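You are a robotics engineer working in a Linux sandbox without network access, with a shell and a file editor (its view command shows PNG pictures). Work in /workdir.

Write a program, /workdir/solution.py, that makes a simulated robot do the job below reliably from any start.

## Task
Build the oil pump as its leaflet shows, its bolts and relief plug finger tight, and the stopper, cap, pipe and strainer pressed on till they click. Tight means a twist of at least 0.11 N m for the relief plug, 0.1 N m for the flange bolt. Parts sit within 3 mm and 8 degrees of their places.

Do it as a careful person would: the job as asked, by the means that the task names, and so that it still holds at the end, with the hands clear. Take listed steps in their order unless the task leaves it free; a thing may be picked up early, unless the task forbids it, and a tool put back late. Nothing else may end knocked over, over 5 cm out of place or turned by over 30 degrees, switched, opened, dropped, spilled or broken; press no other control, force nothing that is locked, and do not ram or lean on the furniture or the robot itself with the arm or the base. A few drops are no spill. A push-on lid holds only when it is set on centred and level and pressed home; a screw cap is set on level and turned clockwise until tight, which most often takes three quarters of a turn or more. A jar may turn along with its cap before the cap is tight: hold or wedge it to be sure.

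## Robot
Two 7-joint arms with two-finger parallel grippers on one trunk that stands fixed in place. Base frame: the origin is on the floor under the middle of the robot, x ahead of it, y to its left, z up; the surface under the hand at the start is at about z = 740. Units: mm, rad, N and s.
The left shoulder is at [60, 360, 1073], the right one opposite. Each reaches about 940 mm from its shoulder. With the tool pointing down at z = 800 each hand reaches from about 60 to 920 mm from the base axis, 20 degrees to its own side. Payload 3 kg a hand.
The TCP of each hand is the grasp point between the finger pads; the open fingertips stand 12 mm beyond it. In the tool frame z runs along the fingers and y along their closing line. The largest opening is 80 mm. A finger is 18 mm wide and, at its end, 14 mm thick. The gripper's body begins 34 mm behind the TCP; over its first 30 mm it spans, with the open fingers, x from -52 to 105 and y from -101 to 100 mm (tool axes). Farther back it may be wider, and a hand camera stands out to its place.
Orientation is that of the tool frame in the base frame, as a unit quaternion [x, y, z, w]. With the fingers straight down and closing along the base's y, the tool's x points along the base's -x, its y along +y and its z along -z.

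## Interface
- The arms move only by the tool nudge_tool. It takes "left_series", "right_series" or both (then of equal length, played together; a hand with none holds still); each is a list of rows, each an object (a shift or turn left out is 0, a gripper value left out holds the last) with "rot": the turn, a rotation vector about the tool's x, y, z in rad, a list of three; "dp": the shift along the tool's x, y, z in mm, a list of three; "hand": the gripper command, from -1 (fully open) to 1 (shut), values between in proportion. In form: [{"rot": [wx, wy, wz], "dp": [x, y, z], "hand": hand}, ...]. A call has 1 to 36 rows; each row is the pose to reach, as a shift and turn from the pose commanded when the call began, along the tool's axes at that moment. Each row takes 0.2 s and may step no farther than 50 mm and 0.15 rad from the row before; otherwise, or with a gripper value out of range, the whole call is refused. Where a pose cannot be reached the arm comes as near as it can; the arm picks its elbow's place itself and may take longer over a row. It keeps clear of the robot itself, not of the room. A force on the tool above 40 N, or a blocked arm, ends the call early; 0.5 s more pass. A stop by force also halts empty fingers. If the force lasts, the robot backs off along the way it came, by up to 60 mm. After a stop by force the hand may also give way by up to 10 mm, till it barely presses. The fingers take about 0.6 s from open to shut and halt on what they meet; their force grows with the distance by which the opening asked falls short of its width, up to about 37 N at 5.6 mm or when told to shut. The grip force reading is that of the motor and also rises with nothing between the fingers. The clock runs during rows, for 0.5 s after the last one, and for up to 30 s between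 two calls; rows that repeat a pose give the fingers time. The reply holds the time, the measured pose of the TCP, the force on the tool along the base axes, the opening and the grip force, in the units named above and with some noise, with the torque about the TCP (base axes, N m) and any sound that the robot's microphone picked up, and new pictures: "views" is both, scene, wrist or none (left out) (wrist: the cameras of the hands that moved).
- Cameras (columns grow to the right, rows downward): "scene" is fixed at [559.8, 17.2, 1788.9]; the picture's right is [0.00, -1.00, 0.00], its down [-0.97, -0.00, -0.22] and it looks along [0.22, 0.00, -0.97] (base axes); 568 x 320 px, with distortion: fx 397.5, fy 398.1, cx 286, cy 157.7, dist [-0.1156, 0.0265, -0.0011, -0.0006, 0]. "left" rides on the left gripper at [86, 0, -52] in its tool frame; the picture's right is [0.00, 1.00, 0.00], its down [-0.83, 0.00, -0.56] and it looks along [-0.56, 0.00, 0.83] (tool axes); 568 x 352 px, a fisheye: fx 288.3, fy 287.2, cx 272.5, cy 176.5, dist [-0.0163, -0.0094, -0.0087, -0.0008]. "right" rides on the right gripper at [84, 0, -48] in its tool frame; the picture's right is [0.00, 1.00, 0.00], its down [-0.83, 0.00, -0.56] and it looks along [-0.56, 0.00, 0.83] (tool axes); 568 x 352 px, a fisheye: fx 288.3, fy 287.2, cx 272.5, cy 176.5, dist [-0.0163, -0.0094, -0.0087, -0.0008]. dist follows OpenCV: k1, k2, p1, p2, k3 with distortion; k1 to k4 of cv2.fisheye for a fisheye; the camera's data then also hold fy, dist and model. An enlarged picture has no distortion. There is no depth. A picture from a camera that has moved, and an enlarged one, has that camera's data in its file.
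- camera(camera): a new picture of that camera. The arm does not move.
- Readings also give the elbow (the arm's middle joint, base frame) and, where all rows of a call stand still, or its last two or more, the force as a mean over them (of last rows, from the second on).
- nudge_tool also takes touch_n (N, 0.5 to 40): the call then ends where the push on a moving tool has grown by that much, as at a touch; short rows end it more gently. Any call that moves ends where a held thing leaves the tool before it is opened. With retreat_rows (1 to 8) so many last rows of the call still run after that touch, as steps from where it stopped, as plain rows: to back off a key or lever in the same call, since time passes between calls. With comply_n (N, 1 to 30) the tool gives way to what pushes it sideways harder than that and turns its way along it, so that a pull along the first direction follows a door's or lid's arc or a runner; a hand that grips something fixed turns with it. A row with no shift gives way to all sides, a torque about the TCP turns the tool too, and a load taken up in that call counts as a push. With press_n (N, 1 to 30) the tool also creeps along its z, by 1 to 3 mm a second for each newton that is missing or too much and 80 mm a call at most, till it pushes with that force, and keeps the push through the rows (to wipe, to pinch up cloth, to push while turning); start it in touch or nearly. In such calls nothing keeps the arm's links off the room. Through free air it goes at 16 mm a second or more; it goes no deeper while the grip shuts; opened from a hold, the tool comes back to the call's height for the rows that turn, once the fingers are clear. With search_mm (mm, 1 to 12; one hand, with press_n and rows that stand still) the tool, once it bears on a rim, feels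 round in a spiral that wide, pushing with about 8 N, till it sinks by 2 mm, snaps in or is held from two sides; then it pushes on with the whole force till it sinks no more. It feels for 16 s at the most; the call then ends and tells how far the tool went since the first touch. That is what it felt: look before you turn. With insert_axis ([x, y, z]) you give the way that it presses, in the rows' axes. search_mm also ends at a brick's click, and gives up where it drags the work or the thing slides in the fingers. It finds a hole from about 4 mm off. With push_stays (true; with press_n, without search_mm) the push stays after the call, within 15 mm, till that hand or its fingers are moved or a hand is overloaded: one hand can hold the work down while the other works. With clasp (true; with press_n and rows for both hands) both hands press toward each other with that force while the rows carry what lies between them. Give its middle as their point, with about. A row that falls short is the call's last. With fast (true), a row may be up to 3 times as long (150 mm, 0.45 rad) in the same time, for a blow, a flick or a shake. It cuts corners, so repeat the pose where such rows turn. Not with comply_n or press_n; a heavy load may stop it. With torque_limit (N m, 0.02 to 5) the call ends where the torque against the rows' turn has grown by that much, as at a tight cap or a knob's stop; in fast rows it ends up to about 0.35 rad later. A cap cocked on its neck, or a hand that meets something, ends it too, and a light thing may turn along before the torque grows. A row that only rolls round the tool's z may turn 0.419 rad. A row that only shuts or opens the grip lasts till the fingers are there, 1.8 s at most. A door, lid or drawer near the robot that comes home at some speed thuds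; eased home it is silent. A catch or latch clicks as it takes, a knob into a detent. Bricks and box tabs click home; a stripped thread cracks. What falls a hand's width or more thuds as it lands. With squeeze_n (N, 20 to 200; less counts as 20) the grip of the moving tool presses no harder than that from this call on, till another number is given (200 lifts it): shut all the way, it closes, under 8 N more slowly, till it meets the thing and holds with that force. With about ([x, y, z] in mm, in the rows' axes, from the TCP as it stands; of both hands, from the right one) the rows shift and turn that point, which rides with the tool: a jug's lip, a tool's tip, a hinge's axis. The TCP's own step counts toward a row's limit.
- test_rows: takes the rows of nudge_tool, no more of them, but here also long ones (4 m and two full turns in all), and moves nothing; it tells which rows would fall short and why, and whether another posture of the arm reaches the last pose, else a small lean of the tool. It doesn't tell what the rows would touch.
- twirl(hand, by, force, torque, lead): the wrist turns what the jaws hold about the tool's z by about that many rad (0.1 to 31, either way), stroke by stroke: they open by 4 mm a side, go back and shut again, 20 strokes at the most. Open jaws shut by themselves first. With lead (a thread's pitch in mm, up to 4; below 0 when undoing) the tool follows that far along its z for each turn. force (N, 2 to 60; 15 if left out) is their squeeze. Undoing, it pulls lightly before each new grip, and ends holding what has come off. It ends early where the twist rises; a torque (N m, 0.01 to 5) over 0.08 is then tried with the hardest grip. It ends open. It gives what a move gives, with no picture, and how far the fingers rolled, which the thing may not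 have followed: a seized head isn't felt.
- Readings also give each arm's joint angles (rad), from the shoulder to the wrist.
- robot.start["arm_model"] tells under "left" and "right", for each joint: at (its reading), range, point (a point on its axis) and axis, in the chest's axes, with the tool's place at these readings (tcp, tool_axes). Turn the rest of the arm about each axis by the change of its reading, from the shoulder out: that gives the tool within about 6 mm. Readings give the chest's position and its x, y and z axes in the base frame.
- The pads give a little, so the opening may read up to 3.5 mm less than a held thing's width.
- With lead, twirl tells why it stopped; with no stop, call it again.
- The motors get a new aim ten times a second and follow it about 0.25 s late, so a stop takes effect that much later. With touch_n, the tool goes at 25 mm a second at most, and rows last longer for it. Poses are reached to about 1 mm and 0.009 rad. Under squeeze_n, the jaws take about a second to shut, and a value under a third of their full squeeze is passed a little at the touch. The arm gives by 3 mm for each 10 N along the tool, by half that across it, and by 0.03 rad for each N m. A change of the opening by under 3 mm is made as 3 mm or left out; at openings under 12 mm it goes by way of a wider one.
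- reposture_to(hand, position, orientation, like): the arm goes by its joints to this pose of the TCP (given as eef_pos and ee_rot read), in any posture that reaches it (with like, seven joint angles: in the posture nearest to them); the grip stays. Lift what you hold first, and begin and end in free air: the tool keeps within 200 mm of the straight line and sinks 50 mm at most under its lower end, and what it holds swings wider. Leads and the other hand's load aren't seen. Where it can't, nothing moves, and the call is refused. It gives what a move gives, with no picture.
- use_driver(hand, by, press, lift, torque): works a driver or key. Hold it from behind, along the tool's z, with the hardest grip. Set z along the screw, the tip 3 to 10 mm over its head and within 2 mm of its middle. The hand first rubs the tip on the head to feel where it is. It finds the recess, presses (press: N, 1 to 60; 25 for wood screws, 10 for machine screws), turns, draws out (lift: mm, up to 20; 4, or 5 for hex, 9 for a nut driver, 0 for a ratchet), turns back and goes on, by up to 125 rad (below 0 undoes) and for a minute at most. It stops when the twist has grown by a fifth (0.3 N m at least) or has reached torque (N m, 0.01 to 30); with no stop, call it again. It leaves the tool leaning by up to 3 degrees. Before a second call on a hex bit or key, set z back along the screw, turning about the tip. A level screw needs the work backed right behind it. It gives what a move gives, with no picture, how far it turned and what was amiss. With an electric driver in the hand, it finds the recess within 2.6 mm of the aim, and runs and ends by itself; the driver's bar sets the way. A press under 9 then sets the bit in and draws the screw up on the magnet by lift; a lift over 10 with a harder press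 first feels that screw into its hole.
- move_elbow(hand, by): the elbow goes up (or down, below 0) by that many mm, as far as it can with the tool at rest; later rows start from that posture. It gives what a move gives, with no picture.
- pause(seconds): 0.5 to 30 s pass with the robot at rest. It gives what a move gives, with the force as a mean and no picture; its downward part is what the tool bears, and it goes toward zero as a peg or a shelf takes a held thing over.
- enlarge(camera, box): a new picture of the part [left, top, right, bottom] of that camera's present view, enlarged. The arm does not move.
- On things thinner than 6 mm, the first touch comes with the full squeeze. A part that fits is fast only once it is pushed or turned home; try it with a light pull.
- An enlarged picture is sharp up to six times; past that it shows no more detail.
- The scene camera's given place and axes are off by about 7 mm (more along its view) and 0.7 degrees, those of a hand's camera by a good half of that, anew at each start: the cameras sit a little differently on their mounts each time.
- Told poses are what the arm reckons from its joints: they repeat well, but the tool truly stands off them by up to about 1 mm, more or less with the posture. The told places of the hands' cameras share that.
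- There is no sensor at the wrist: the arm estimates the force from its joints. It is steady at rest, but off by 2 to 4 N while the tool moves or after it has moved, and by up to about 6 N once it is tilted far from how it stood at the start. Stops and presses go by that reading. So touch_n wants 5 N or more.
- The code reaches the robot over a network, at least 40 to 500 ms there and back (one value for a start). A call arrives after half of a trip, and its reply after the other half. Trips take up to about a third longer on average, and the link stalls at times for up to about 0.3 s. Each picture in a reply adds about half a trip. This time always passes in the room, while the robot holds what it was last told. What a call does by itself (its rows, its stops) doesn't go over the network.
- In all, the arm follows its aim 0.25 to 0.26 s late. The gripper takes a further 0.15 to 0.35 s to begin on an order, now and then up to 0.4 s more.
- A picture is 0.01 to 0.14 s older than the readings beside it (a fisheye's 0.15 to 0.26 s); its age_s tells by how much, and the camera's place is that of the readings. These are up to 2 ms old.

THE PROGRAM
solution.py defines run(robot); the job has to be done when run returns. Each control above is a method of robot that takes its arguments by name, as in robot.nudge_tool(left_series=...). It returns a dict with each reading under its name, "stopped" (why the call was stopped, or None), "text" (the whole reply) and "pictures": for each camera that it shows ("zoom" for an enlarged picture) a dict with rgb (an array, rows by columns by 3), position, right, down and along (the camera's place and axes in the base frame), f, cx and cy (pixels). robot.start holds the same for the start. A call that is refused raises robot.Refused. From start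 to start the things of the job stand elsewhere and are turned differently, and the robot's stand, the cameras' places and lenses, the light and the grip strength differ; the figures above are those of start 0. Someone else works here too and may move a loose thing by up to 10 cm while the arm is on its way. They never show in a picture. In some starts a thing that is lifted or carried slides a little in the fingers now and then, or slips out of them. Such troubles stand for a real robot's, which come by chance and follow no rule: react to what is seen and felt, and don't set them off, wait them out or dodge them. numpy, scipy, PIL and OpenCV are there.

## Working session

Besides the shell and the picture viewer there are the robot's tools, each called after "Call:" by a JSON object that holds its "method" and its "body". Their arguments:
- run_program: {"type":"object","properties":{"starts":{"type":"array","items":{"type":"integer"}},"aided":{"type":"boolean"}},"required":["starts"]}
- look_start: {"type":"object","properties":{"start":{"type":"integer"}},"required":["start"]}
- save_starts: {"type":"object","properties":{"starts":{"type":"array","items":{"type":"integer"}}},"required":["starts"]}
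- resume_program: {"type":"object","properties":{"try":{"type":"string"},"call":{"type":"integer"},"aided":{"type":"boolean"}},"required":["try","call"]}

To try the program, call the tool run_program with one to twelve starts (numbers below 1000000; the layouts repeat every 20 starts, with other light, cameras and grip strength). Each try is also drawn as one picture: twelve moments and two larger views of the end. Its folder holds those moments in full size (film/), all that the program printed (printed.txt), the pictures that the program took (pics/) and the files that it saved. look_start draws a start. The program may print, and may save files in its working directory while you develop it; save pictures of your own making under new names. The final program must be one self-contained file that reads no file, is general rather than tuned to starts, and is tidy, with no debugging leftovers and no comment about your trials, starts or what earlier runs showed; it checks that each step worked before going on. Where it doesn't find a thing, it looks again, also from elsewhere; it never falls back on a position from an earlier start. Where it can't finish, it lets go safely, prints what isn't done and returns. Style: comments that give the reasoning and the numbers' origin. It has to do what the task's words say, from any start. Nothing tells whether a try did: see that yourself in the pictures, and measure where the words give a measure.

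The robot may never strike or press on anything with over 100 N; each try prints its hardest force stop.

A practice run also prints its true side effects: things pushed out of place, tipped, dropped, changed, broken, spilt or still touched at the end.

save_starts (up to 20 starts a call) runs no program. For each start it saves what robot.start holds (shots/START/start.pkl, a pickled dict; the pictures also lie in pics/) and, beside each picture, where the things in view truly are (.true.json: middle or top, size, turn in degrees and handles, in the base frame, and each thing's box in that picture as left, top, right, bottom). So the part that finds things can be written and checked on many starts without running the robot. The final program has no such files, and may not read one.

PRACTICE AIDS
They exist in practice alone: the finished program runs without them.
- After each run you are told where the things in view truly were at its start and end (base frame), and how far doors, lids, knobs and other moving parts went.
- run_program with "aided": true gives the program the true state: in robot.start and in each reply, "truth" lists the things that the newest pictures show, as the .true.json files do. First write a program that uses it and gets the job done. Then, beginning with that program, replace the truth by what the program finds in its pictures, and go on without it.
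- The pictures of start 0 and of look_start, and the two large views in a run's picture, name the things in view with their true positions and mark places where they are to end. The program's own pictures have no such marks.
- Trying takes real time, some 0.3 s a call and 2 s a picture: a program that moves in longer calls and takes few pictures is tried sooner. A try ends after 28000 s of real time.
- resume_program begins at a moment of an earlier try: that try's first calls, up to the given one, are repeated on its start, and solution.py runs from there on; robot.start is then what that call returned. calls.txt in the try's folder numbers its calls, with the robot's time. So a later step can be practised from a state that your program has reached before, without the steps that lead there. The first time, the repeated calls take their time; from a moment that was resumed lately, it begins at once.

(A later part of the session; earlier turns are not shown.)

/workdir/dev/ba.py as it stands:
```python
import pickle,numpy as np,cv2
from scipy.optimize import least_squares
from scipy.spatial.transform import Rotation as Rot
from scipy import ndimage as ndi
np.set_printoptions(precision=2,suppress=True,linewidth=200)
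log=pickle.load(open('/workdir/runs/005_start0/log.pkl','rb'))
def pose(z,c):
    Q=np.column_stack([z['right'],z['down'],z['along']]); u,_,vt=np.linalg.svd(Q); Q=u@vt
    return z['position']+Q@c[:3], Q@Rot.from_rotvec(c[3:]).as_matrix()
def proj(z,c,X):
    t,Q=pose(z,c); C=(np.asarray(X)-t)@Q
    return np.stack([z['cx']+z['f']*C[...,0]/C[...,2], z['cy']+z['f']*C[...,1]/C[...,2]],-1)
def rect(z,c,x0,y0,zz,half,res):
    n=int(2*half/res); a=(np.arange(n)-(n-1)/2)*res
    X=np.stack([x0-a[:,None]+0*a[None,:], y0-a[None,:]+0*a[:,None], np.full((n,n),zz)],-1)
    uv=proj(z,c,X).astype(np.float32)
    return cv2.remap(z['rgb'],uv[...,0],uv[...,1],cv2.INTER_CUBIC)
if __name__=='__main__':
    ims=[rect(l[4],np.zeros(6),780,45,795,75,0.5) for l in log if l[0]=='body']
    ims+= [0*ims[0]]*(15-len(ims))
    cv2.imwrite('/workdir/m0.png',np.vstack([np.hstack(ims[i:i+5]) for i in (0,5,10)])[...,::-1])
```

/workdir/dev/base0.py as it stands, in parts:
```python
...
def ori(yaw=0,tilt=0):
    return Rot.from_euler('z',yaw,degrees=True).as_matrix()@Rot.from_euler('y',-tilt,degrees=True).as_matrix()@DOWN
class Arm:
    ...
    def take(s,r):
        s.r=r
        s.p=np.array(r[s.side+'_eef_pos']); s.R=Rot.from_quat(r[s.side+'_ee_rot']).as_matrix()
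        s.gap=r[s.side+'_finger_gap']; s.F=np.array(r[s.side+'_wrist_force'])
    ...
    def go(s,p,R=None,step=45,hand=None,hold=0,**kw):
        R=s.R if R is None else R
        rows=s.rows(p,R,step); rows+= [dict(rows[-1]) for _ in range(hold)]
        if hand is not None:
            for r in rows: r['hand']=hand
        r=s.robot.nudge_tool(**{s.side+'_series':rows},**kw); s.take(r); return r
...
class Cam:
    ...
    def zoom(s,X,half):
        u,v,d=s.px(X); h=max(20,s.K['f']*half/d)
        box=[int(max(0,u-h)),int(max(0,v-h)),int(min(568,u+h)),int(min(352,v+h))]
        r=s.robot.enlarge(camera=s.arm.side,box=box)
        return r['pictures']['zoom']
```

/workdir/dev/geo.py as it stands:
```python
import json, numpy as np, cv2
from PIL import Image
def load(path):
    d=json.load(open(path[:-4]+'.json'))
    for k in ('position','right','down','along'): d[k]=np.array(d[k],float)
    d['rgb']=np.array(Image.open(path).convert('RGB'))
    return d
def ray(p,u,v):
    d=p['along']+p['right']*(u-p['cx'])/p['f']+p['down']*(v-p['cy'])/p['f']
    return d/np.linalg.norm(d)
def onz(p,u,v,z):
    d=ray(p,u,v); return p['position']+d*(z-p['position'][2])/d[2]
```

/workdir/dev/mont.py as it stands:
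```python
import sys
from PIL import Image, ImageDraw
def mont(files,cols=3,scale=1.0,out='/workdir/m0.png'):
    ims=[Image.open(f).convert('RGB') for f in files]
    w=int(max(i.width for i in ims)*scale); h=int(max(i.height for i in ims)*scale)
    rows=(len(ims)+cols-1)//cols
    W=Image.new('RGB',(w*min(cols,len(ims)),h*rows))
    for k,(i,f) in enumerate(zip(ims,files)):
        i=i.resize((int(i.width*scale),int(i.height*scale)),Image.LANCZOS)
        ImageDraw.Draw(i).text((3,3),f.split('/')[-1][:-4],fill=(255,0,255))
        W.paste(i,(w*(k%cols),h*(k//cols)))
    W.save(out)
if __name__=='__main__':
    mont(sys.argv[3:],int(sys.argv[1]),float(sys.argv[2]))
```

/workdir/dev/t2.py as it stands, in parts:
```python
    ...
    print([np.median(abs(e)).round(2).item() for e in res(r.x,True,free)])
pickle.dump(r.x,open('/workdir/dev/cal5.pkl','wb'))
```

```bash
cd /workdir; cat dev/base0.py > solution.py; cat >> solution.py <<'E'
import cv2
def run(robot):
    L=Arm(robot,'left'); R=Arm(robot,'right'); CL=Cam(robot,L); CR=Cam(robot,R)
    s=robot.start['pictures']['scene']
    def zs(X,h):
        c=np.array([s['right'],s['down'],s['along']])@(X-s['position'])
        u,v=cv2.projectPoints(c[None],np.zeros(3),np.zeros(3),np.array([[s['f'],0,s['cx']],[0,s['fy'],s['cy']],[0,0,1]]),s['dist'])[0].ravel()
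        h=h*s['f']/c[2]; robot.enlarge(camera='scene',box=[int(u-h*1.7),int(v-h),int(u+h*1.7),int(v+h)])
    P=np.array([560,330,1090.]); a=np.degrees(np.arctan2(330-535,560-76))
    L.go(P,ori(a,0),hand=0.75,hold=3); zs(P+[0,0,40],85)
    L.go(P,ori(a-90,0),hold=3); zs(P+[0,0,40],85)
    L.go(P,ori(a-180,0),hold=3,hand=-1); zs(P+[0,0,40],85)
    L.go(P,ori(0,0))
    # leaflet
    L.go((800,120,980),ori(-15,35),hold=3,views='wrist')
    for b in ([280,130,380,230],[200,130,300,230],[280,200,380,300],[200,200,300,300]): robot.enlarge(camera='left',box=b)
    # probe the palm on the long shaft
    L.go((780,240,930),ori(0,0),hand=1,hold=3)
    for yaw,x,y in [(0,0,25),(0,0,50),(0,0,70),(0,0,90),(0,20,70),(0,30,70),(0,40,70),(0,-20,70),(0,-30,70),(0,-40,70),(0,-33,0),(0,-45,0),(0,-20,0)]+[(-170,xx,0) for xx in (25,35,45,60,75,90,102)]:
        Rm=ori(yaw,0); p=np.array([835,239.5,0])-Rm@[x,y,0]
        if yaw: L.go([L.p[0],L.p[1],890])
        p[2]=870 if not yaw else 890; L.go(p,Rm); p[2]=835; L.go(p,Rm,hold=1); L.go(p,Rm)
        p[2]=800 if np.hypot(x,y)<40 else 796; r=L.go(p,Rm,step=2,touch_n=5)
        print('probe',x,y,'palm',round(848-L.p[2],1),r['stopped'] and r['stopped'][:30],L.F)
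        L.go([L.p[0],L.p[1],870])
E
```

```text
(no output)
```

Call:
{"method": "run_program", "body": {"starts": [15]}}

```text
start 15: the program crashed; ended at 2 s after 2 calls; force stops 0; side effects: none; picture: runs/006_start15/film.png
truly, at the start (base frame, mm): long shafted gear middle [835.0, 239.0, 802.0], turned -90.0 degrees; short shafted gear middle [835.0, 317.0, 782.0], turned -90.0 degrees; dowel pin middle [775.0, 344.0, 770.0], turned -90.0 degrees; dowel pin middle [720.0, 344.0, 770.0], turned -90.0 degrees; relief plunger middle [775.0, 240.0, 771.0], turned -90.0 degrees; relief spring middle [775.0, 292.0, 771.0], turned -90.0 degrees; pump gasket middle [695.0, -168.0, 761.0], turned -90.0 degrees; pump cover middle [835.0, -168.0, 765.0], turned -90.0 degrees; shaft collar middle [850.0, -272.0, 757.0], turned -90.0 degrees; drive sprocket middle [780.0, -295.0, 757.0], turned -90.0 degrees; relief plug middle [775.0, 395.0, 770.0], turned -90.0 degrees; flange bolt middle [720.0, 240.0, 773.0], turned -90.0 degrees; flange bolt middle [720.0, 292.0, 773.0], turned -90.0 degrees; flange bolt middle [668.0, 240.0, 773.0], turned -90.0 degrees; flange bolt middle [668.0, 292.0, 773.0], turned -90.0 degrees; outlet stopper middle [720.0, 395.0, 768.0], turned -90.0 degrees
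truly, at the end (base frame, mm): long shafted gear middle [835.0, 239.0, 802.0], turned -90.0 degrees; short shafted gear middle [835.0, 317.0, 782.0], turned -90.0 degrees; dowel pin middle [775.0, 344.0, 770.0], turned -90.0 degrees; dowel pin middle [720.0, 344.0, 770.0], turned -90.0 degrees; relief plunger middle [775.0, 240.0, 771.0], turned -90.0 degrees; relief spring middle [775.0, 292.0, 771.0], turned -90.0 degrees; pump gasket middle [695.0, -168.0, 761.0], turned -90.0 degrees; pump cover middle [835.0, -168.0, 765.0], turned -90.0 degrees; shaft collar middle [850.0, -272.0, 757.0], turned -90.0 degrees; drive sprocket middle [780.0, -295.0, 757.0], turned -90.0 degrees; relief plug middle [775.0, 395.0, 770.0], turned -90.0 degrees; flange bolt middle [720.0, 240.0, 773.0], turned -90.0 degrees; flange bolt middle [720.0, 292.0, 773.0], turned -90.0 degrees; flange bolt middle [668.0, 240.0, 773.0], turned -90.0 degrees; flange bolt middle [668.0, 292.0, 773.0], turned -90.0 degrees; outlet stopper middle [720.0, 395.0, 768.0], turned -90.0 degrees
Traceback (most recent call last):
  File "solution.py", line 50, in run
    L.go(P,ori(a,0),hand=0.75,hold=3); zs(P+[0,0,40],85)
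                                       ~~^^^^^^^^^^^^^^^
  File "solution.py", line 48, in zs
    h=h*s['f']/c[2]; robot.enlarge(camera='scene',box=[int(u-h*1.7),int(v-h),int(u+h*1.7),int(v+h)])
                     ~~~~~~~~~~~~~^^^^^^^^^^^^^^^^^^^^^^^^^^^^^^^^^^^^^^^^^^^^^^^^^^^^^^^^^^^^^^^^^^
Refused: -13 is not a number from 0 to 320
```

```bash
cd /workdir; python3 dev/mont.py 4 0.85 runs/006_start15/pics/*zoom.png runs/006_start15/pics/0[01][1-9]_left.png
```

```text
Traceback (most recent call last):
  File "/workdir/dev/mont.py", line 14, in <module>
    mont(sys.argv[3:],int(sys.argv[1]),float(sys.argv[2]))
    ~~~~^^^^^^^^^^^^^^^^^^^^^^^^^^^^^^^^^^^^^^^^^^^^^^^^^^
  File "/workdir/dev/mont.py", line 4, in mont
    ims=[Image.open(f).convert('RGB') for f in files]
         ~~~~~~~~~~^^^
    fp = builtins.open(filename, "rb")
FileNotFoundError: [Errno 2] No such file or directory: 'runs/006_start15/pics/*zoom.png'
```

View /workdir/m0.png

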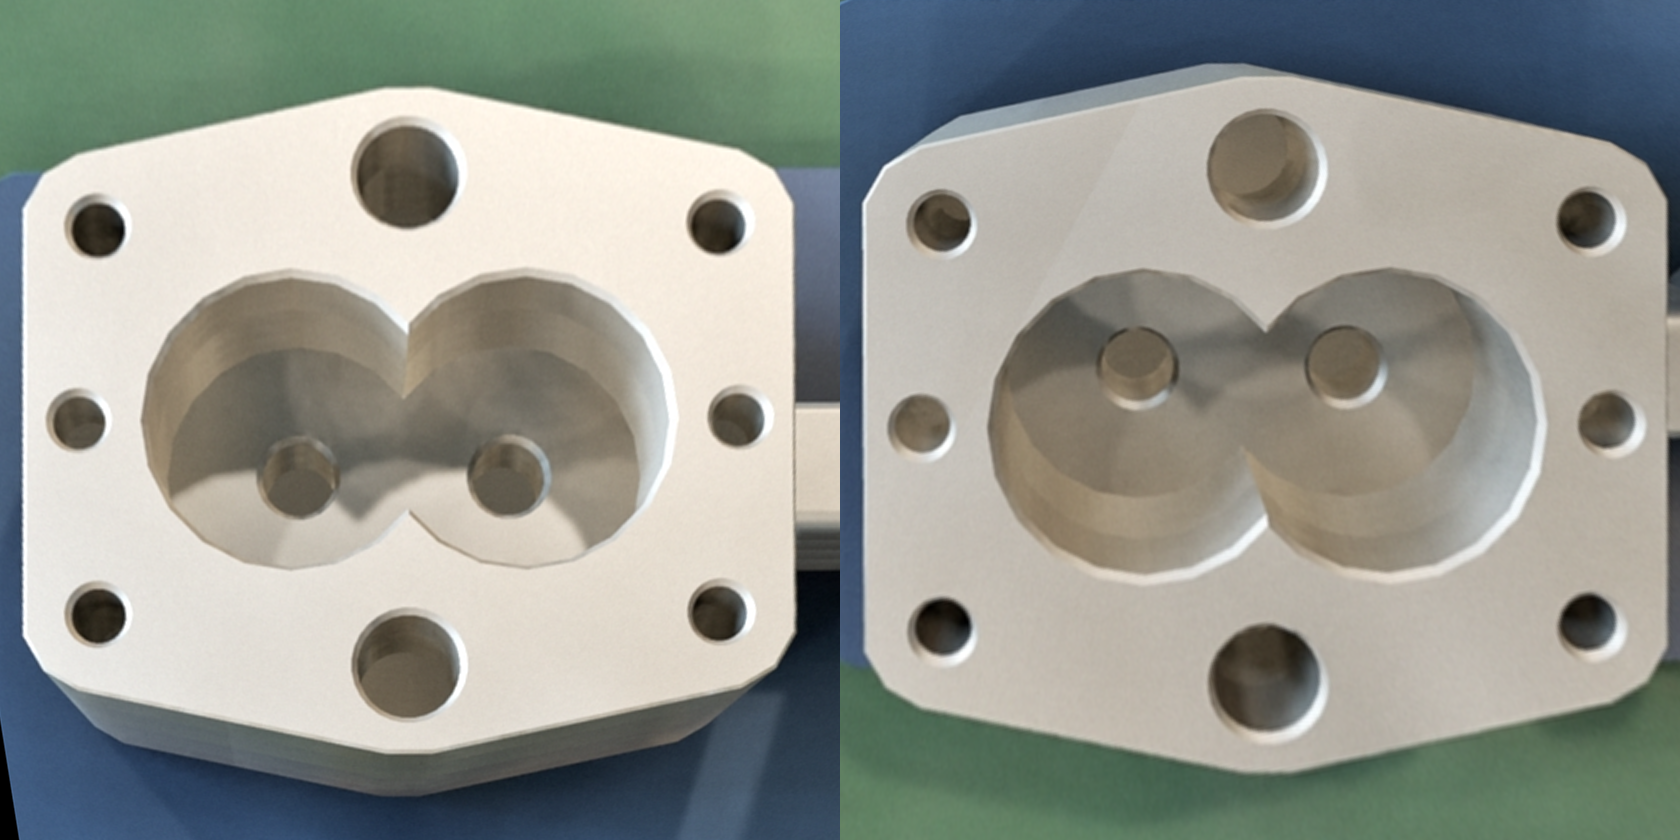

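```bash
cd /workdir; sed -i 's/box=\[int(u-h\*1.7),int(v-h),int(u+h\*1.7),int(v+h)\]/box=[int(max(0,u-h*1.7)),int(max(0,v-h)),int(u+h*1.7),int(v+h)]/; s/560,330,1090/560,330,1030/' solution.py
```

```text
(no output)
```

Call:
{"method": "run_program", "body": {"starts": [15]}}

```text
start 15: the program crashed; ended at 18 s after 17 calls; force stops 0; side effects: none; picture: runs/007_start15/film.png
truly, at the start (base frame, mm): long shafted gear middle [835.0, 239.0, 802.0], turned -90.0 degrees; short shafted gear middle [835.0, 317.0, 782.0], turned -90.0 degrees; dowel pin middle [775.0, 344.0, 770.0], turned -90.0 degrees; dowel pin middle [720.0, 344.0, 770.0], turned -90.0 degrees; relief plunger middle [775.0, 240.0, 771.0], turned -90.0 degrees; relief spring middle [775.0, 292.0, 771.0], turned -90.0 degrees; pump gasket middle [695.0, -168.0, 761.0], turned -90.0 degrees; pump cover middle [835.0, -168.0, 765.0], turned -90.0 degrees; shaft collar middle [850.0, -272.0, 757.0], turned -90.0 degrees; drive sprocket middle [780.0, -295.0, 757.0], turned -90.0 degrees; relief plug middle [775.0, 395.0, 770.0], turned -90.0 degrees; flange bolt middle [720.0, 240.0, 773.0], turned -90.0 degrees; flange bolt middle [720.0, 292.0, 773.0], turned -90.0 degrees; flange bolt middle [668.0, 240.0, 773.0], turned -90.0 degrees; flange bolt middle [668.0, 292.0, 773.0], turned -90.0 degrees; outlet stopper middle [720.0, 395.0, 768.0], turned -90.0 degrees
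truly, at the end (base frame, mm): long shafted gear middle [835.0, 239.0, 802.0], turned -90.0 degrees; short shafted gear middle [835.0, 317.0, 782.0], turned -90.0 degrees; dowel pin middle [775.0, 344.0, 770.0], turned -90.0 degrees; dowel pin middle [720.0, 344.0, 770.0], turned -90.0 degrees; relief plunger middle [775.0, 240.0, 771.0], turned -90.0 degrees; relief spring middle [775.0, 292.0, 771.0], turned -90.0 degrees; pump gasket middle [695.0, -168.0, 761.0], turned -90.0 degrees; pump cover middle [835.0, -168.0, 765.0], turned -90.0 degrees; shaft collar middle [850.0, -272.0, 757.0], turned -90.0 degrees; drive sprocket middle [780.0, -295.0, 757.0], turned -90.0 degrees; relief plug middle [775.0, 395.0, 770.0], turned -90.0 degrees; flange bolt middle [720.0, 240.0, 773.0], turned -90.0 degrees; flange bolt middle [720.0, 292.0, 773.0], turned -90.0 degrees; flange bolt middle [668.0, 240.0, 773.0], turned -90.0 degrees; flange bolt middle [668.0, 292.0, 773.0], turned -90.0 degrees; outlet stopper middle [720.0, 395.0, 768.0], turned -90.0 degrees
Traceback (most recent call last):
  File "solution.py", line 63, in run
    p[2]=800 if np.hypot(x,y)<40 else 796; r=L.go(p,Rm,step=2,touch_n=5)
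                                             ~~~~^^^^^^^^^^^^^^^^^^^^^^^
  File "solution.py", line 23, in go
    r=s.robot.nudge_tool(**{s.side+'_series':rows},**kw); s.take(r); return r
Refused: the rows must be a list of 1 to 36 entries
```

```bash
cd /workdir; python3 dev/mont.py 4 0.85 runs/007_start15/pics/*zoom.png runs/007_start15/pics/0[01][1-9]_left.png
```

```text
Traceback (most recent call last):
  File "/workdir/dev/mont.py", line 14, in <module>
    mont(sys.argv[3:],int(sys.argv[1]),float(sys.argv[2]))
    ~~~~^^^^^^^^^^^^^^^^^^^^^^^^^^^^^^^^^^^^^^^^^^^^^^^^^^
  File "/workdir/dev/mont.py", line 4, in mont
    ims=[Image.open(f).convert('RGB') for f in files]
         ~~~~~~~~~~^^^
    fp = builtins.open(filename, "rb")
FileNotFoundError: [Errno 2] No such file or directory: 'runs/007_start15/pics/0[01][1-9]_left.png'
```

```bash
cd /workdir; python3 dev/mont.py 4 0.85 runs/007_start15/pics/*zoom.png; cat runs/007_start15/calls.txt | tail -12
```

```text
5 9.3 s nudge_tool
6 9.4 s enlarge
7 12.4 s nudge_tool
8 13.2 s nudge_tool
9 13.3 s enlarge
10 13.5 s enlarge
11 13.7 s enlarge
12 13.8 s enlarge
13 15.2 s nudge_tool
14 16.0 s nudge_tool
15 16.8 s nudge_tool
16 17.6 s nudge_tool
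```

View /workdir/m0.png

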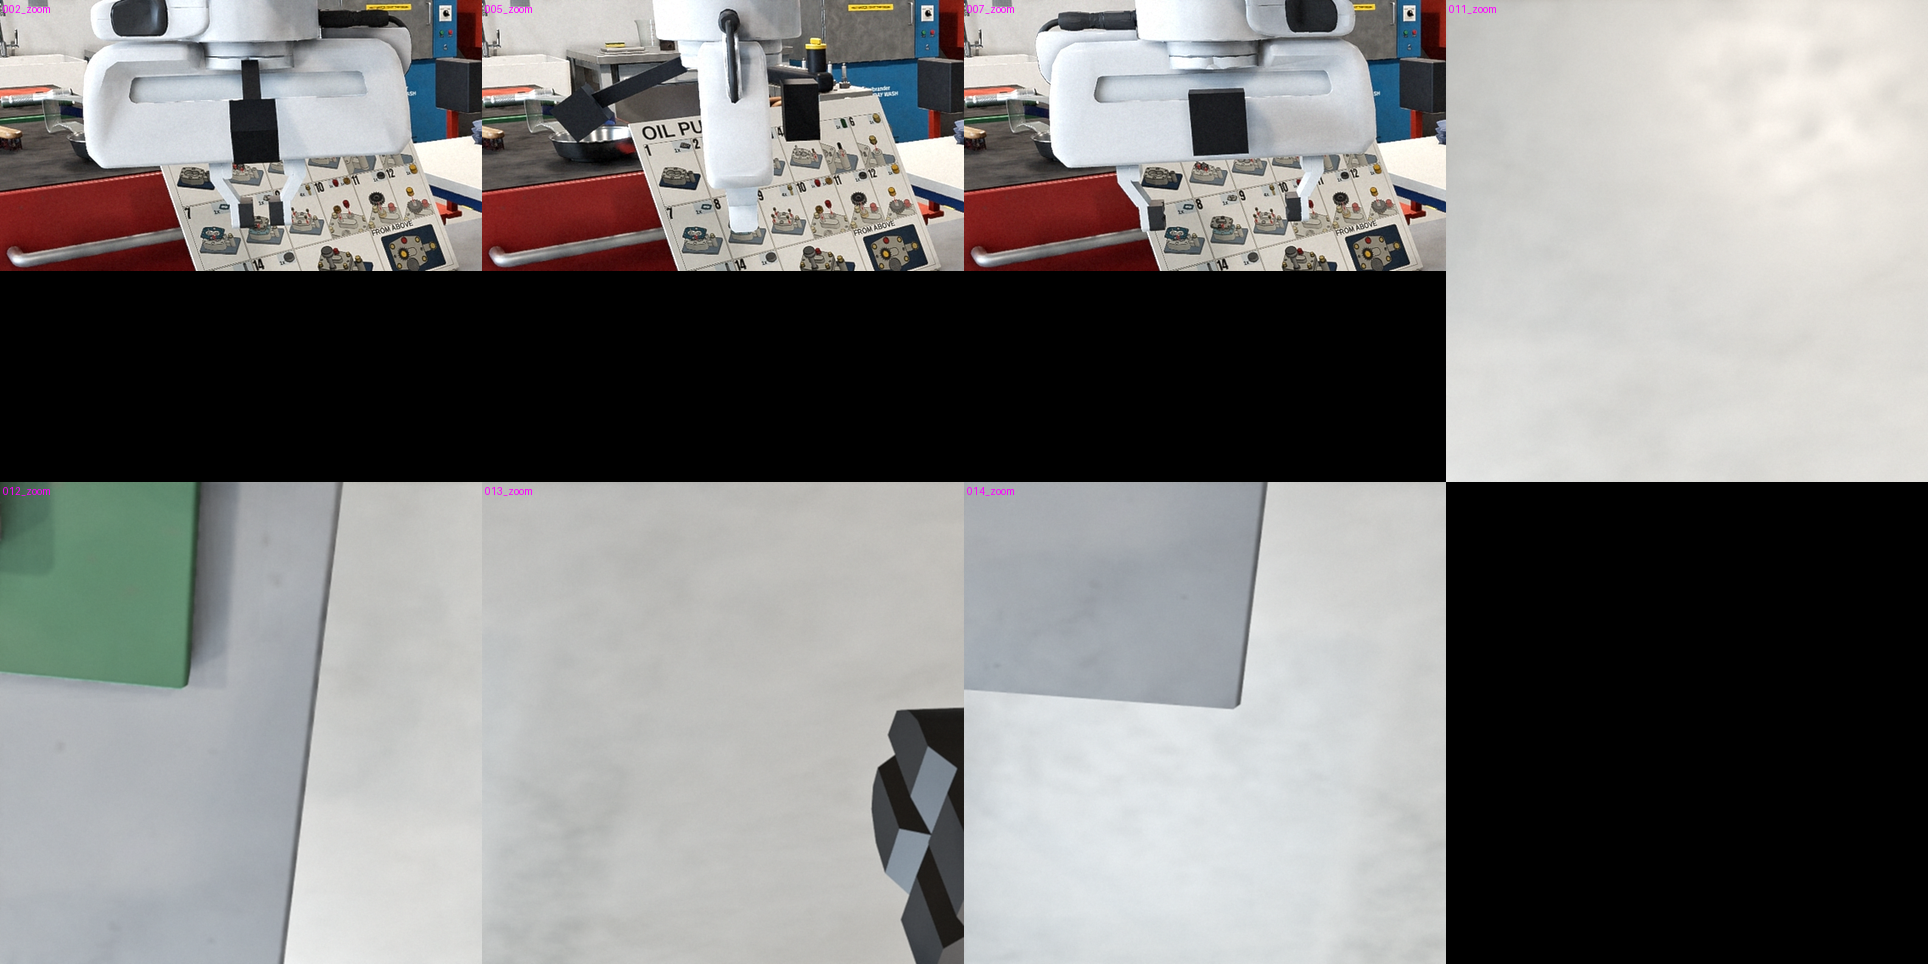

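```bash
cd /workdir; cat > dev/t3.py <<'E'
import sys; sys.path.insert(0,'/workdir/dev')
from ba import *
from geo import load
x=pickle.load(open('/workdir/dev/cal5.pkl','rb')); C=dict(left=x[11:17],right=x[22:28])
def side(z,c,xy,z0,z1,half,res=0.1):
    t,_=pose(z,c); d=np.array(xy)-t[:2]; d/=np.linalg.norm(d); e=np.array([d[1],-d[0]])
    a=np.arange(-half,half,res); h=np.arange(z1,z0,-res)
    X=np.zeros((len(h),len(a),3)); X[...,:2]=np.array(xy)+a[None,:,None]*e; X[...,2]=h[:,None]
    uv=proj(z,c,X).astype(np.float32); im=cv2.remap(z['rgb'],uv[...,0],uv[...,1],cv2.INTER_CUBIC)
    im=(255*(im/255.)**.75).astype(np.uint8)
    for k in range(int(z0),int(z1)):
        r=int(round((z1-k)/res)); cv2.line(im,(0,r),(14 if k%5==0 else 6,r),(255,255,0),1); cv2.line(im,(im.shape[1],r),(im.shape[1]-(14 if k%5==0 else 6),r),(255,255,0),1)
        if k%5==0: cv2.putText(im,str(k),(15,r+4),0,.4,(255,255,0))
    return im
if __name__=='__main__':
    P=lambda n:load(f'/workdir/runs/004_start0/pics/{n:03d}_zoom.png')
    l,r=C['left'],C['right']
    row1=[side(P(10),l,(775,240),755,795,13),side(P(10),l,(775,292),755,795,13),side(P(12),l,(775,343.5),755,795,11),side(P(12),l,(775,395),755,795,16),side(P(13),l,(720,395),755,795,14),side(P(15),l,(720,240),760,800,14),side(P(12),l,(835,395),755,795,14)]
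    row2=[side(P(19),r,(850,-272),740,780,15),side(P(19),r,(850,-326),740,780,15),side(P(25),r,(695,-295),745,785,26),side(P(7),l,(835,395),800,840,13),side(log[14][4],r,(780,-47),790,830,18)]
    a,b=np.hstack(row1),np.hstack(row2); w=max(a.shape[1],b.shape[1])
    pad=lambda i:np.pad(i,((0,0),(0,w-i.shape[1]),(0,0)))
    cv2.imwrite('/workdir/m0.png',np.vstack([pad(a),pad(b)])[...,::-1])
E
python3 dev/t3.py
```

```text
(no output)
```

View /workdir/m0.png

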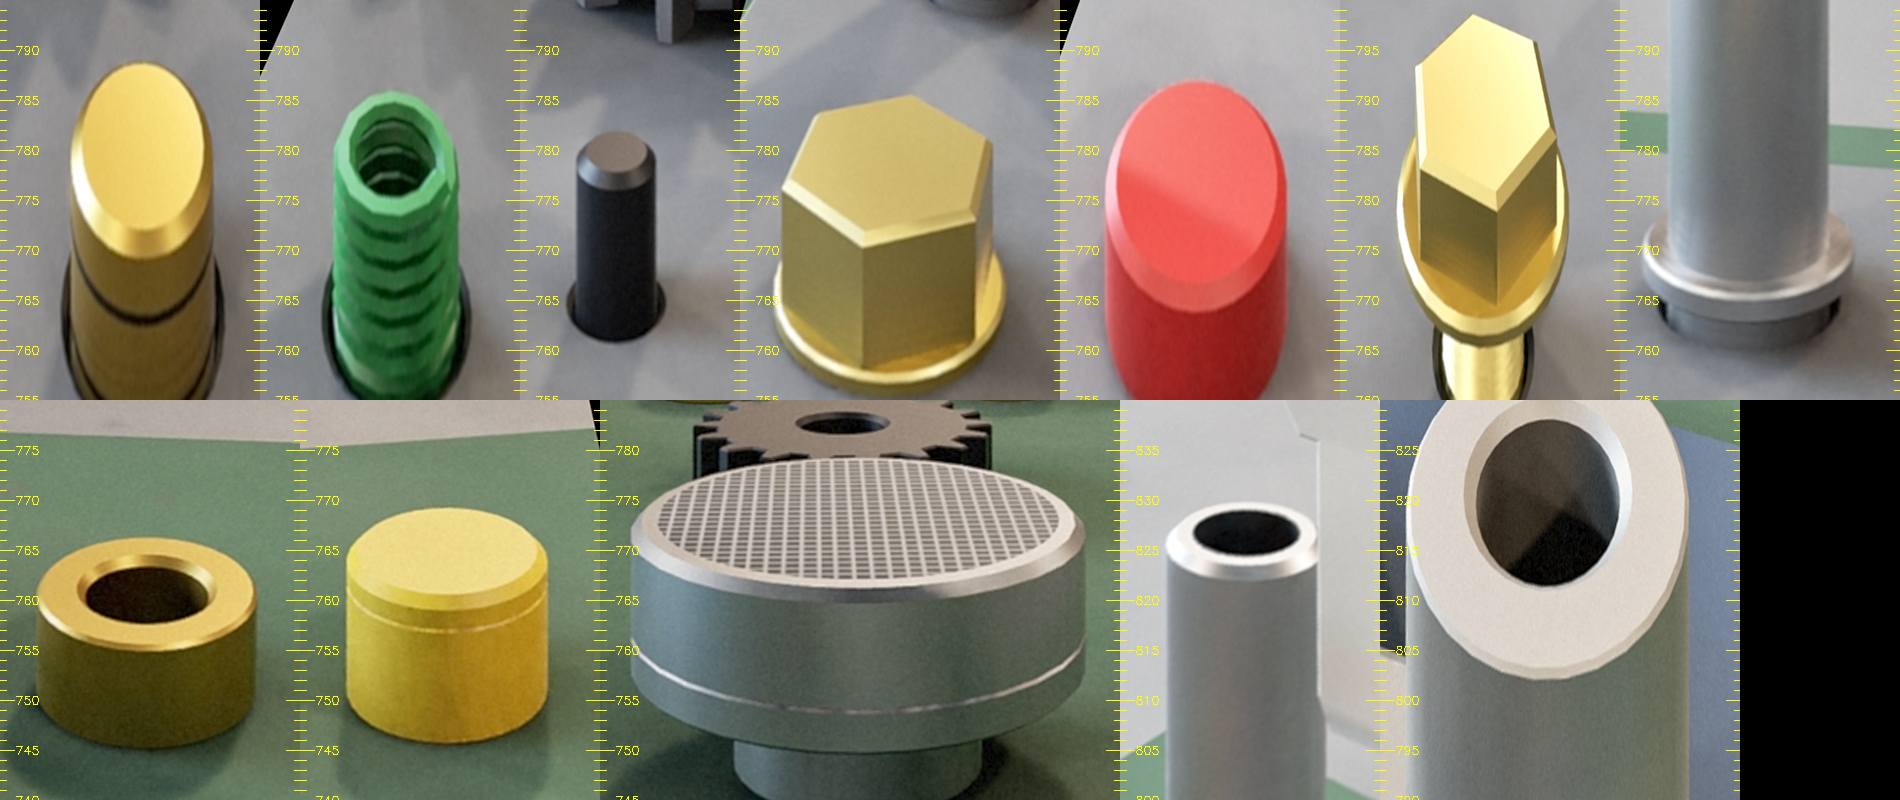

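```bash
cd /workdir; cat dev/base0.py > solution.py; cat >> solution.py <<'E'
def run(robot):
    L=Arm(robot,'left'); R=Arm(robot,'right'); CL=Cam(robot,L); CR=Cam(robot,R)
    out=open('out.txt','w')
    def pr(*a): print(*a,file=out,flush=True)
    T=np.array([760,60,890.]); L.go(T,ori(-20,0)); pr('settle',L.p-T)
    for i in range(4): L.take(robot.pause(seconds=0.5)); pr(L.p-T,L.F)
    for i in range(4): L.go(T,ori(-20,0)); pr('corr',L.p-T,L.r['left_ee_rot'],L.F)
    for d in ([0,0,-20],[0,0,-5],[.5,0,0],[-.5,0,0],[0,.5,0],[0,-.5,0],[0,0,-5],[0,0,20]):
        T=L.p+d; L.go(T,ori(-20,0),step=5); pr('step',d,L.p-T,L.F)
    L.go((800,100,960),ori(-15,35),hold=3,views='wrist')
    for X in [(1060,130,860),(1060,30,860),(1060,-70,860),(1020,-50,790)]: CL.zoom(X,55)
    L.go((780,240,930),ori(0,0),hand=1,hold=3)
    for yaw,x,y in [(0,0,28),(0,0,36),(0,0,42),(0,0,70),(0,0,95),(0,22,70),(0,27,70),(0,32,70),(0,-27,70),(0,-32,70),(0,-27,0),(0,-33,0),(0,-45,0),(90,33,0),(90,50,0),(90,75,0),(90,95,0)]:
        if yaw: yaw=-90
        Rm=ori(yaw,0); p=np.array([835,240,0])-Rm@[x,y,0]
        p[2]=890; L.go([L.p[0],L.p[1],890]); L.go(p,Rm); p[2]=850; L.go(p,Rm,hold=1); L.go(p,Rm)
        p[2]=804 if np.hypot(x,y)<40 else 790; r=L.go(p,Rm,step=2.5,touch_n=5)
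        pr('probe',x,y,'palm',round(848-L.p[2],1),r['stopped'] and r['stopped'][:30],L.F)
    L.go([L.p[0],L.p[1],890]); L.go([680,370,890],ori(0,0))
    for t in (0,15,-15,-30,-45):
        L.go([680,370,800],ori(0,t)); L.go([680,370,785],ori(0,t)); r=L.go([680,370,770],ori(0,t),step=1,touch_n=5)
        pr('tip',t,L.p,L.F,r['stopped'])
    L.go([680,370,890],ori(0,0))
E
```

```text
(no output)
```

Call:
{"method": "run_program", "body": {"starts": [0]}}

```text
start 0: the program crashed; ended at 71 s after 53 calls; force stops 0; side effects: none; picture: runs/008_start0/film.png
truly, at the start (base frame, mm): long shafted gear middle [835.0, 240.0, 802.0], turned -90.0 degrees; short shafted gear middle [835.0, 318.0, 782.0], turned -90.0 degrees; dowel pin middle [775.0, 344.0, 770.0], turned -90.0 degrees; dowel pin middle [720.0, 344.0, 770.0], turned -90.0 degrees; relief plunger middle [775.0, 240.0, 771.0], turned -90.0 degrees; relief spring middle [775.0, 292.0, 771.0], turned -90.0 degrees; pump gasket middle [695.0, -168.0, 761.0], turned -90.0 degrees; pump cover middle [835.0, -168.0, 765.0], turned -90.0 degrees; shaft collar middle [850.0, -272.0, 757.0], turned -90.0 degrees; drive sprocket middle [780.0, -295.0, 757.0], turned -90.0 degrees; relief plug middle [775.0, 395.0, 770.0], turned -90.0 degrees; flange bolt middle [720.0, 240.0, 773.0], turned -90.0 degrees; flange bolt middle [720.0, 292.0, 773.0], turned -90.0 degrees; flange bolt middle [668.0, 240.0, 773.0], turned -90.0 degrees; flange bolt middle [668.0, 292.0, 773.0], turned -90.0 degrees; outlet stopper middle [720.0, 395.0, 768.0], turned -90.0 degrees
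truly, at the end (base frame, mm): long shafted gear middle [835.0, 240.0, 802.0], turned -90.0 degrees; short shafted gear middle [835.0, 318.0, 782.0], turned -90.0 degrees; dowel pin middle [775.0, 344.0, 770.0], turned -90.0 degrees; dowel pin middle [720.0, 344.0, 770.0], turned -90.0 degrees; relief plunger middle [775.0, 240.0, 771.0], turned -90.0 degrees; relief spring middle [775.0, 292.0, 771.0], turned -90.0 degrees; pump gasket middle [695.0, -168.0, 761.0], turned -90.0 degrees; pump cover middle [835.0, -168.0, 765.0], turned -90.0 degrees; shaft collar middle [850.0, -272.0, 757.0], turned -90.0 degrees; drive sprocket middle [780.0, -295.0, 757.0], turned -90.0 degrees; relief plug middle [775.0, 395.0, 770.0], turned -90.0 degrees; flange bolt middle [720.0, 240.0, 773.0], turned -90.0 degrees; flange bolt middle [720.0, 292.0, 773.0], turned -90.0 degrees; flange bolt middle [668.0, 240.0, 773.0], turned -90.0 degrees; flange bolt middle [668.0, 292.0, 773.0], turned -90.0 degrees; outlet stopper middle [720.0, 395.0, 768.0], turned -90.0 degrees
Traceback (most recent call last):
  File "solution.py", line 57, in run
    p[2]=804 if np.hypot(x,y)<40 else 790; r=L.go(p,Rm,step=2.5,touch_n=5)
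                                             ~~~~^^^^^^^^^^^^^^^^^^^^^^^^^
  File "solution.py", line 23, in go
    r=s.robot.nudge_tool(**{s.side+'_series':rows},**kw); s.take(r); return r
Refused: the rows must be a list of 1 to 36 entries
```

```bash
cd /workdir; cat runs/008_start0/out.txt; python3 dev/mont.py 4 0.85 runs/008_start0/pics/*zoom.png
```

```text
settle [-0.9 -0.6 -0.4]
[-0.9 -0.5 -0.2] [ 2.7  1.2 -0.2]
[-0.9 -0.4 -0.2] [ 2.7  1.2 -0.3]
[-0.9 -0.4 -0.2] [ 2.8  1.2 -0.4]
[-0.9 -0.5 -0.2] [ 2.7  1.1 -0.4]
corr [ 1.  -0.1  0.3] [0.171, 0.985, 0.001, 0.0] [ 2.9  0.9 -0.5]
corr [-0.2  0.6 -0.3] [0.176, 0.984, -0.003, 0.001] [2.  1.1 0.2]
corr [-0.2 -0.1 -0.6] [0.171, 0.985, 0.002, 0.0] [2.1 2.4 0.3]
corr [-0.1 -0.1  0.7] [0.176, 0.984, 0.001, 0.0] [ 1.8  2.2 -0.1]
step [0, 0, -20] [ 0.1  0.3 -0.3] [1.3 1.  0.4]
step [0, 0, -5] [0.  0.  0.2] [2.2 0.9 1. ]
step [0.5, 0, 0] [ 0.6 -0.1 -0.2] [ 2.2  0.9 -0.1]
step [-0.5, 0, 0] [-0.5  0.   0. ] [ 2.5  0.9 -0.6]
step [0, 0.5, 0] [-0.1  0.8  0.1] [ 1.9 -0.6 -0.3]
step [0, -0.5, 0] [-0.1 -0.6  0.1] [ 2.1 -0.9  0. ]
step [0, 0, -5] [0.  0.1 0.2] [ 2.3 -0.8 -0.5]
step [0, 0, 20] [ 0.2 -0.2 -0.7] [2.5 0.6 0.3]
probe 0 28 palm 35.1 stopped in row 18 (left hand): [ 2.5 -0.8  1.5]
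probe 0 36 palm 34.9 stopped in row 17 (left hand): [ 2.4 -1.4  1.2]
probe 0 42 palm 34.9 stopped in row 17 (left hand): [2.4 0.2 1.3]
probe 0 70 palm 35.3 stopped in row 18 (left hand): [3.1 1.1 2.3]
probe 0 95 palm 35.8 stopped in row 18 (left hand): [ 3.2 -0.2  1.1]
```

View /workdir/m0.png

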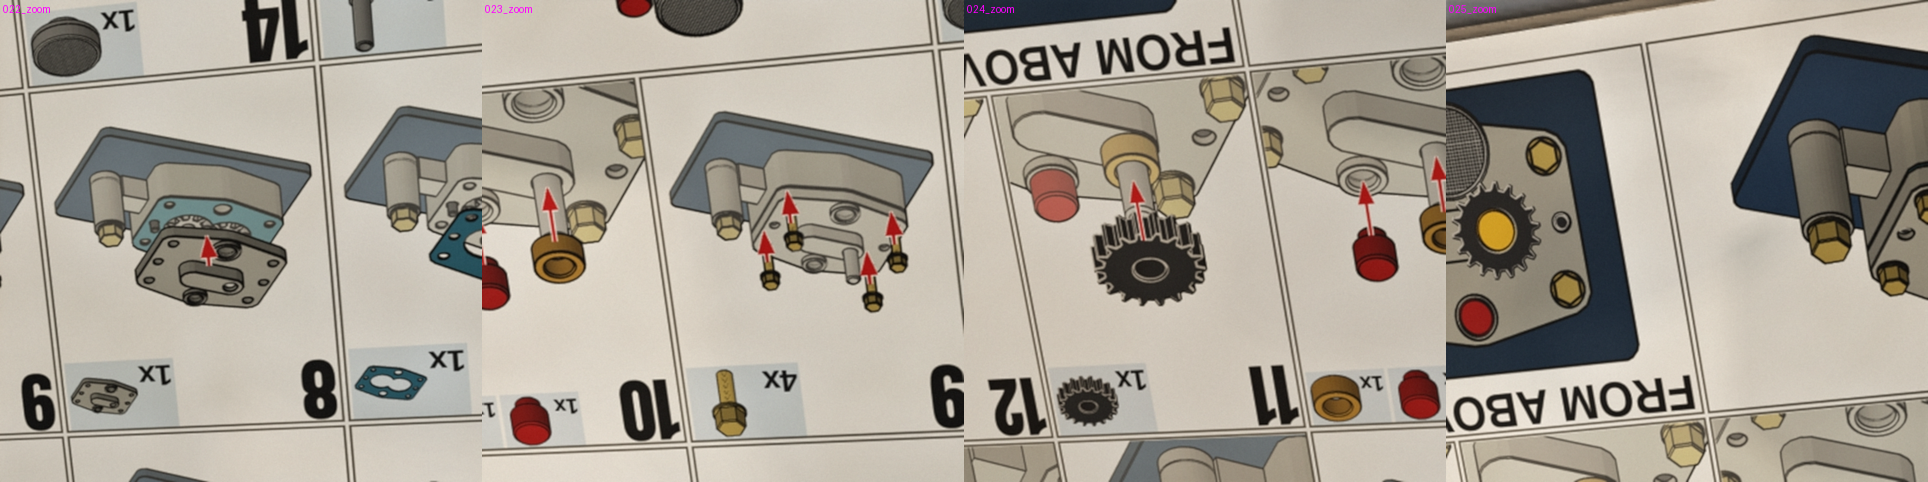

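```bash
cd /workdir; cat dev/base0.py > solution.py; cat >> solution.py <<'E'
def run(robot):
    L=Arm(robot,'left'); R=Arm(robot,'right'); CL=Cam(robot,L); CR=Cam(robot,R)
    out=open('out.txt','w')
    def pr(*a): print(*a,file=out,flush=True)
    r=L.go((810,2,850),ori(-25,0)); pr([l for l in r['text'].split('\n') if not l.startswith(('left_','right_','chest'))],L.p, r['stopped'])
    T=np.array([790,20,850.]); L.go(T,ori(-25,12)); L.go(T,ori(-25,12))
    rng=np.random.default_rng(0); D=[]
    for i in range(50):
        d=rng.normal(size=3)*[.1,.3,.6][i%3]; p0=L.p; 
        if i%5==4: d*=0
        r=robot.nudge_tool(left_series=[dict(dp=(L.R.T@d).tolist())]*(1 if i<25 else 3)); L.take(r); D.append(np.r_[d,L.p-p0])
    np.save('steps.npy',D)
    L.go((780,240,930),ori(0,0),hand=1,hold=3)
    for yaw,x,y in [(-90,22,70),(-90,26,70),(-90,30,70),(-90,34,70),(-90,-26,70),(-90,-30,70),(0,-27,0),(0,-33,0),(0,-45,0),(-90,33,0),(-90,50,0),(-90,75,0),(-90,95,0)]:
        Rm=ori(yaw,0); p=np.array([835,240,0])-Rm@[x,y,0]
        p[2]=890; L.go([L.p[0],L.p[1],890]); L.go(p,Rm); p[2]=850; L.go(p,Rm,hold=1); L.go(p,Rm)
        if abs(L.p-p).max()>3: pr('short',p,L.p); continue
        p[2]=804 if np.hypot(x,y)<40 else 790; r=L.go(p,Rm,step=2.5,touch_n=5)
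        pr('probe',x,y,'palm',round(848-L.p[2],1),r['stopped'] and r['stopped'][:30],L.F)
    L.go([L.p[0],L.p[1],890]); L.go([680,370,890],ori(0,0))
    for t in (0,15,-15,-30,-45):
        L.go([680,370,800],ori(0,t)); L.go([680,370,785],ori(0,t)); r=L.go([680,370,770],ori(0,t),step=1,touch_n=5)
        pr('tip',t,L.p,L.F,r['stopped'])
    L.go([680,370,890],ori(0,0))
E
```

```text
(no output)
```

Call:
{"method": "run_program", "body": {"starts": [0]}}

```text
start 0: the program ran to its end; ended at 219 s after 137 calls; force stops 0; side effects: none; picture: runs/009_start0/film.png
truly, at the start (base frame, mm): long shafted gear middle [835.0, 240.0, 802.0], turned -90.0 degrees; short shafted gear middle [835.0, 318.0, 782.0], turned -90.0 degrees; dowel pin middle [775.0, 344.0, 770.0], turned -90.0 degrees; dowel pin middle [720.0, 344.0, 770.0], turned -90.0 degrees; relief plunger middle [775.0, 240.0, 771.0], turned -90.0 degrees; relief spring middle [775.0, 292.0, 771.0], turned -90.0 degrees; pump gasket middle [695.0, -168.0, 761.0], turned -90.0 degrees; pump cover middle [835.0, -168.0, 765.0], turned -90.0 degrees; shaft collar middle [850.0, -272.0, 757.0], turned -90.0 degrees; drive sprocket middle [780.0, -295.0, 757.0], turned -90.0 degrees; relief plug middle [775.0, 395.0, 770.0], turned -90.0 degrees; flange bolt middle [720.0, 240.0, 773.0], turned -90.0 degrees; flange bolt middle [720.0, 292.0, 773.0], turned -90.0 degrees; flange bolt middle [668.0, 240.0, 773.0], turned -90.0 degrees; flange bolt middle [668.0, 292.0, 773.0], turned -90.0 degrees; outlet stopper middle [720.0, 395.0, 768.0], turned -90.0 degrees
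truly, at the end (base frame, mm): long shafted gear middle [835.0, 240.0, 802.0], turned -90.0 degrees; short shafted gear middle [835.0, 318.0, 782.0], turned -90.0 degrees; dowel pin middle [775.0, 344.0, 770.0], turned -90.0 degrees; dowel pin middle [720.0, 344.0, 770.0], turned -90.0 degrees; relief plunger middle [775.0, 240.0, 771.0], turned -90.0 degrees; relief spring middle [775.0, 292.0, 771.0], turned -90.0 degrees; pump gasket middle [695.0, -168.0, 761.0], turned -90.0 degrees; pump cover middle [835.0, -168.0, 765.0], turned -90.0 degrees; shaft collar middle [850.0, -272.0, 757.0], turned -90.0 degrees; drive sprocket middle [780.0, -295.0, 757.0], turned -90.0 degrees; relief plug middle [775.0, 395.0, 770.0], turned -90.0 degrees; flange bolt middle [720.0, 240.0, 773.0], turned -90.0 degrees; flange bolt middle [720.0, 292.0, 773.0], turned -90.0 degrees; flange bolt middle [668.0, 240.0, 773.0], turned -90.0 degrees; flange bolt middle [668.0, 292.0, 773.0], turned -90.0 degrees; outlet stopper middle [720.0, 395.0, 768.0], turned -90.0 degrees
```

```bash
cd /workdir; cat runs/009_start0/out.txt; python3 -c "
import numpy as np
np.set_printoptions(precision=2,suppress=True,linewidth=200)
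D=np.load('runs/009_start0/steps.npy'); c=np.cumsum(D[:,:3],0); m=np.cumsum(D[:,3:],0); e=m-c; e-=e.mean(0)
print(e.std(0)); 
for k in range(3): print(np.corrcoef(np.sign(D[:,k]),e[:,k])[0,1],np.corrcoef(e[1:,k],e[:-1,k])[0,1])
print(np.c_[D[:,:3],e][20:40])"
```

```text
['clock: 2.9', 'left hand out of reach, approached as far as the arm can: row 10 (row 10: the arm is stretched; short by 28.0 mm and 0.035 rad)', "left joints allow a turn about the tool's z of: [3.665, -2.094]"] [791.2  18.2 862.1] None
probe 22 70 palm 58.2 None [1.6 0.8 1.2]
probe 26 70 palm 57.9 None [1.2 1.2 1.4]
probe 30 70 palm 58.2 None [3.  0.8 1.4]
probe 34 70 palm 57.5 None [3.6 0.2 0.8]
probe -26 70 palm 57.5 None [4.2 1.5 1. ]
probe -30 70 palm 57.8 None [1.4 1.4 1.5]
probe -27 0 palm 43.7 None [2.7 0.6 0.8]
probe -33 0 palm 43.4 None [2.3 1.7 0.2]
probe -45 0 palm 45.6 stopped in row 22 (left hand): [3.1 1.9 1.3]
probe 33 0 palm 44.7 None [1.2 2.  2.2]
probe 50 0 palm 57.7 None [3.7 2.4 1.7]
probe 75 0 palm 57.5 None [ 4.2  1.6 -1.5]
probe 95 0 palm 50.1 stopped in row 23 (left hand): [3.2 1.6 3. ]
tip 0 [680.  370.5 778.1] [2.4 0.7 2. ] stopped in row 11 (left hand): the force on the tool changed by as much as was asked; the commanded pose now lies on the row's line, as far along as the tool got
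tip 15 [679.7 370.  780.2] [1.4 0.1 2.5] stopped in row 7 (left hand): the force on the tool changed by as much as was asked; the commanded pose now lies on the row's line, as far along as the tool got
tip -15 [680.5 369.6 780.1] [2.2 1.4 1.2] stopped in row 8 (left hand): the force on the tool changed by as much as was asked; the commanded pose now lies on the row's line, as far along as the tool got
tip -30 [680.2 370.5 780.9] [ 1.3 -0.2  1.7] stopped in row 8 (left hand): the force on the tool changed by as much as was asked; the commanded pose now lies on the row's line, as far along as the tool got
tip -45 [680.3 369.6 781. ] [ 1.9  2.2 -1. ] stopped in row 8 (left hand): the force on the tool changed by as much as was asked; the commanded pose now lies on the row's line, as far along as the tool got
[0.29 0.3  0.37]
-0.13694346149903494 0.31065223997191693
-0.18922161237557233 0.4092685420869733
-0.2369738497441688 0.758912284966902
[[-0.26 -0.7   1.04 -0.43  0.29 -0.25]
 [-0.05  0.03 -0.03 -0.38  0.26 -0.23]
 [ 0.48  0.4   0.19 -0.15 -0.14 -0.12]
 [-1.32  0.03  0.41  0.27  0.13 -0.43]
 [ 0.   -0.    0.    0.17  0.03 -0.63]
 [-0.4  -0.2   0.28 -0.13 -0.07 -0.31]
 [ 0.03  1.2   0.11 -0.16  0.13 -0.22]
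 [-0.06 -0.04 -0.11 -0.1   0.17 -0.21]
 [-0.38  0.19  0.17  0.28 -0.02 -0.39]
 [ 0.   -0.    0.    0.28 -0.02 -0.39]
 [-0.03  0.16 -0.04  0.31 -0.18 -0.24]
 [-0.22  0.07  0.31 -0.37 -0.25  0.55]
 [ 0.1  -0.35 -0.8  -0.36 -0.    0.35]
 [-0.14  0.05  0.1  -0.22 -0.05  0.25]
 [-0.   -0.    0.   -0.22 -0.05  0.25]
 [-0.77 -0.43  0.37  0.54  0.37 -0.12]
 [-0.23  0.04 -0.06 -0.23  0.44  0.04]
 [ 0.03 -0.02  0.06 -0.36  0.46 -0.12]
 [ 0.42 -0.46  0.85  0.32 -0.19  0.13]
 [ 0.    0.    0.    0.42 -0.19  0.23]]
```

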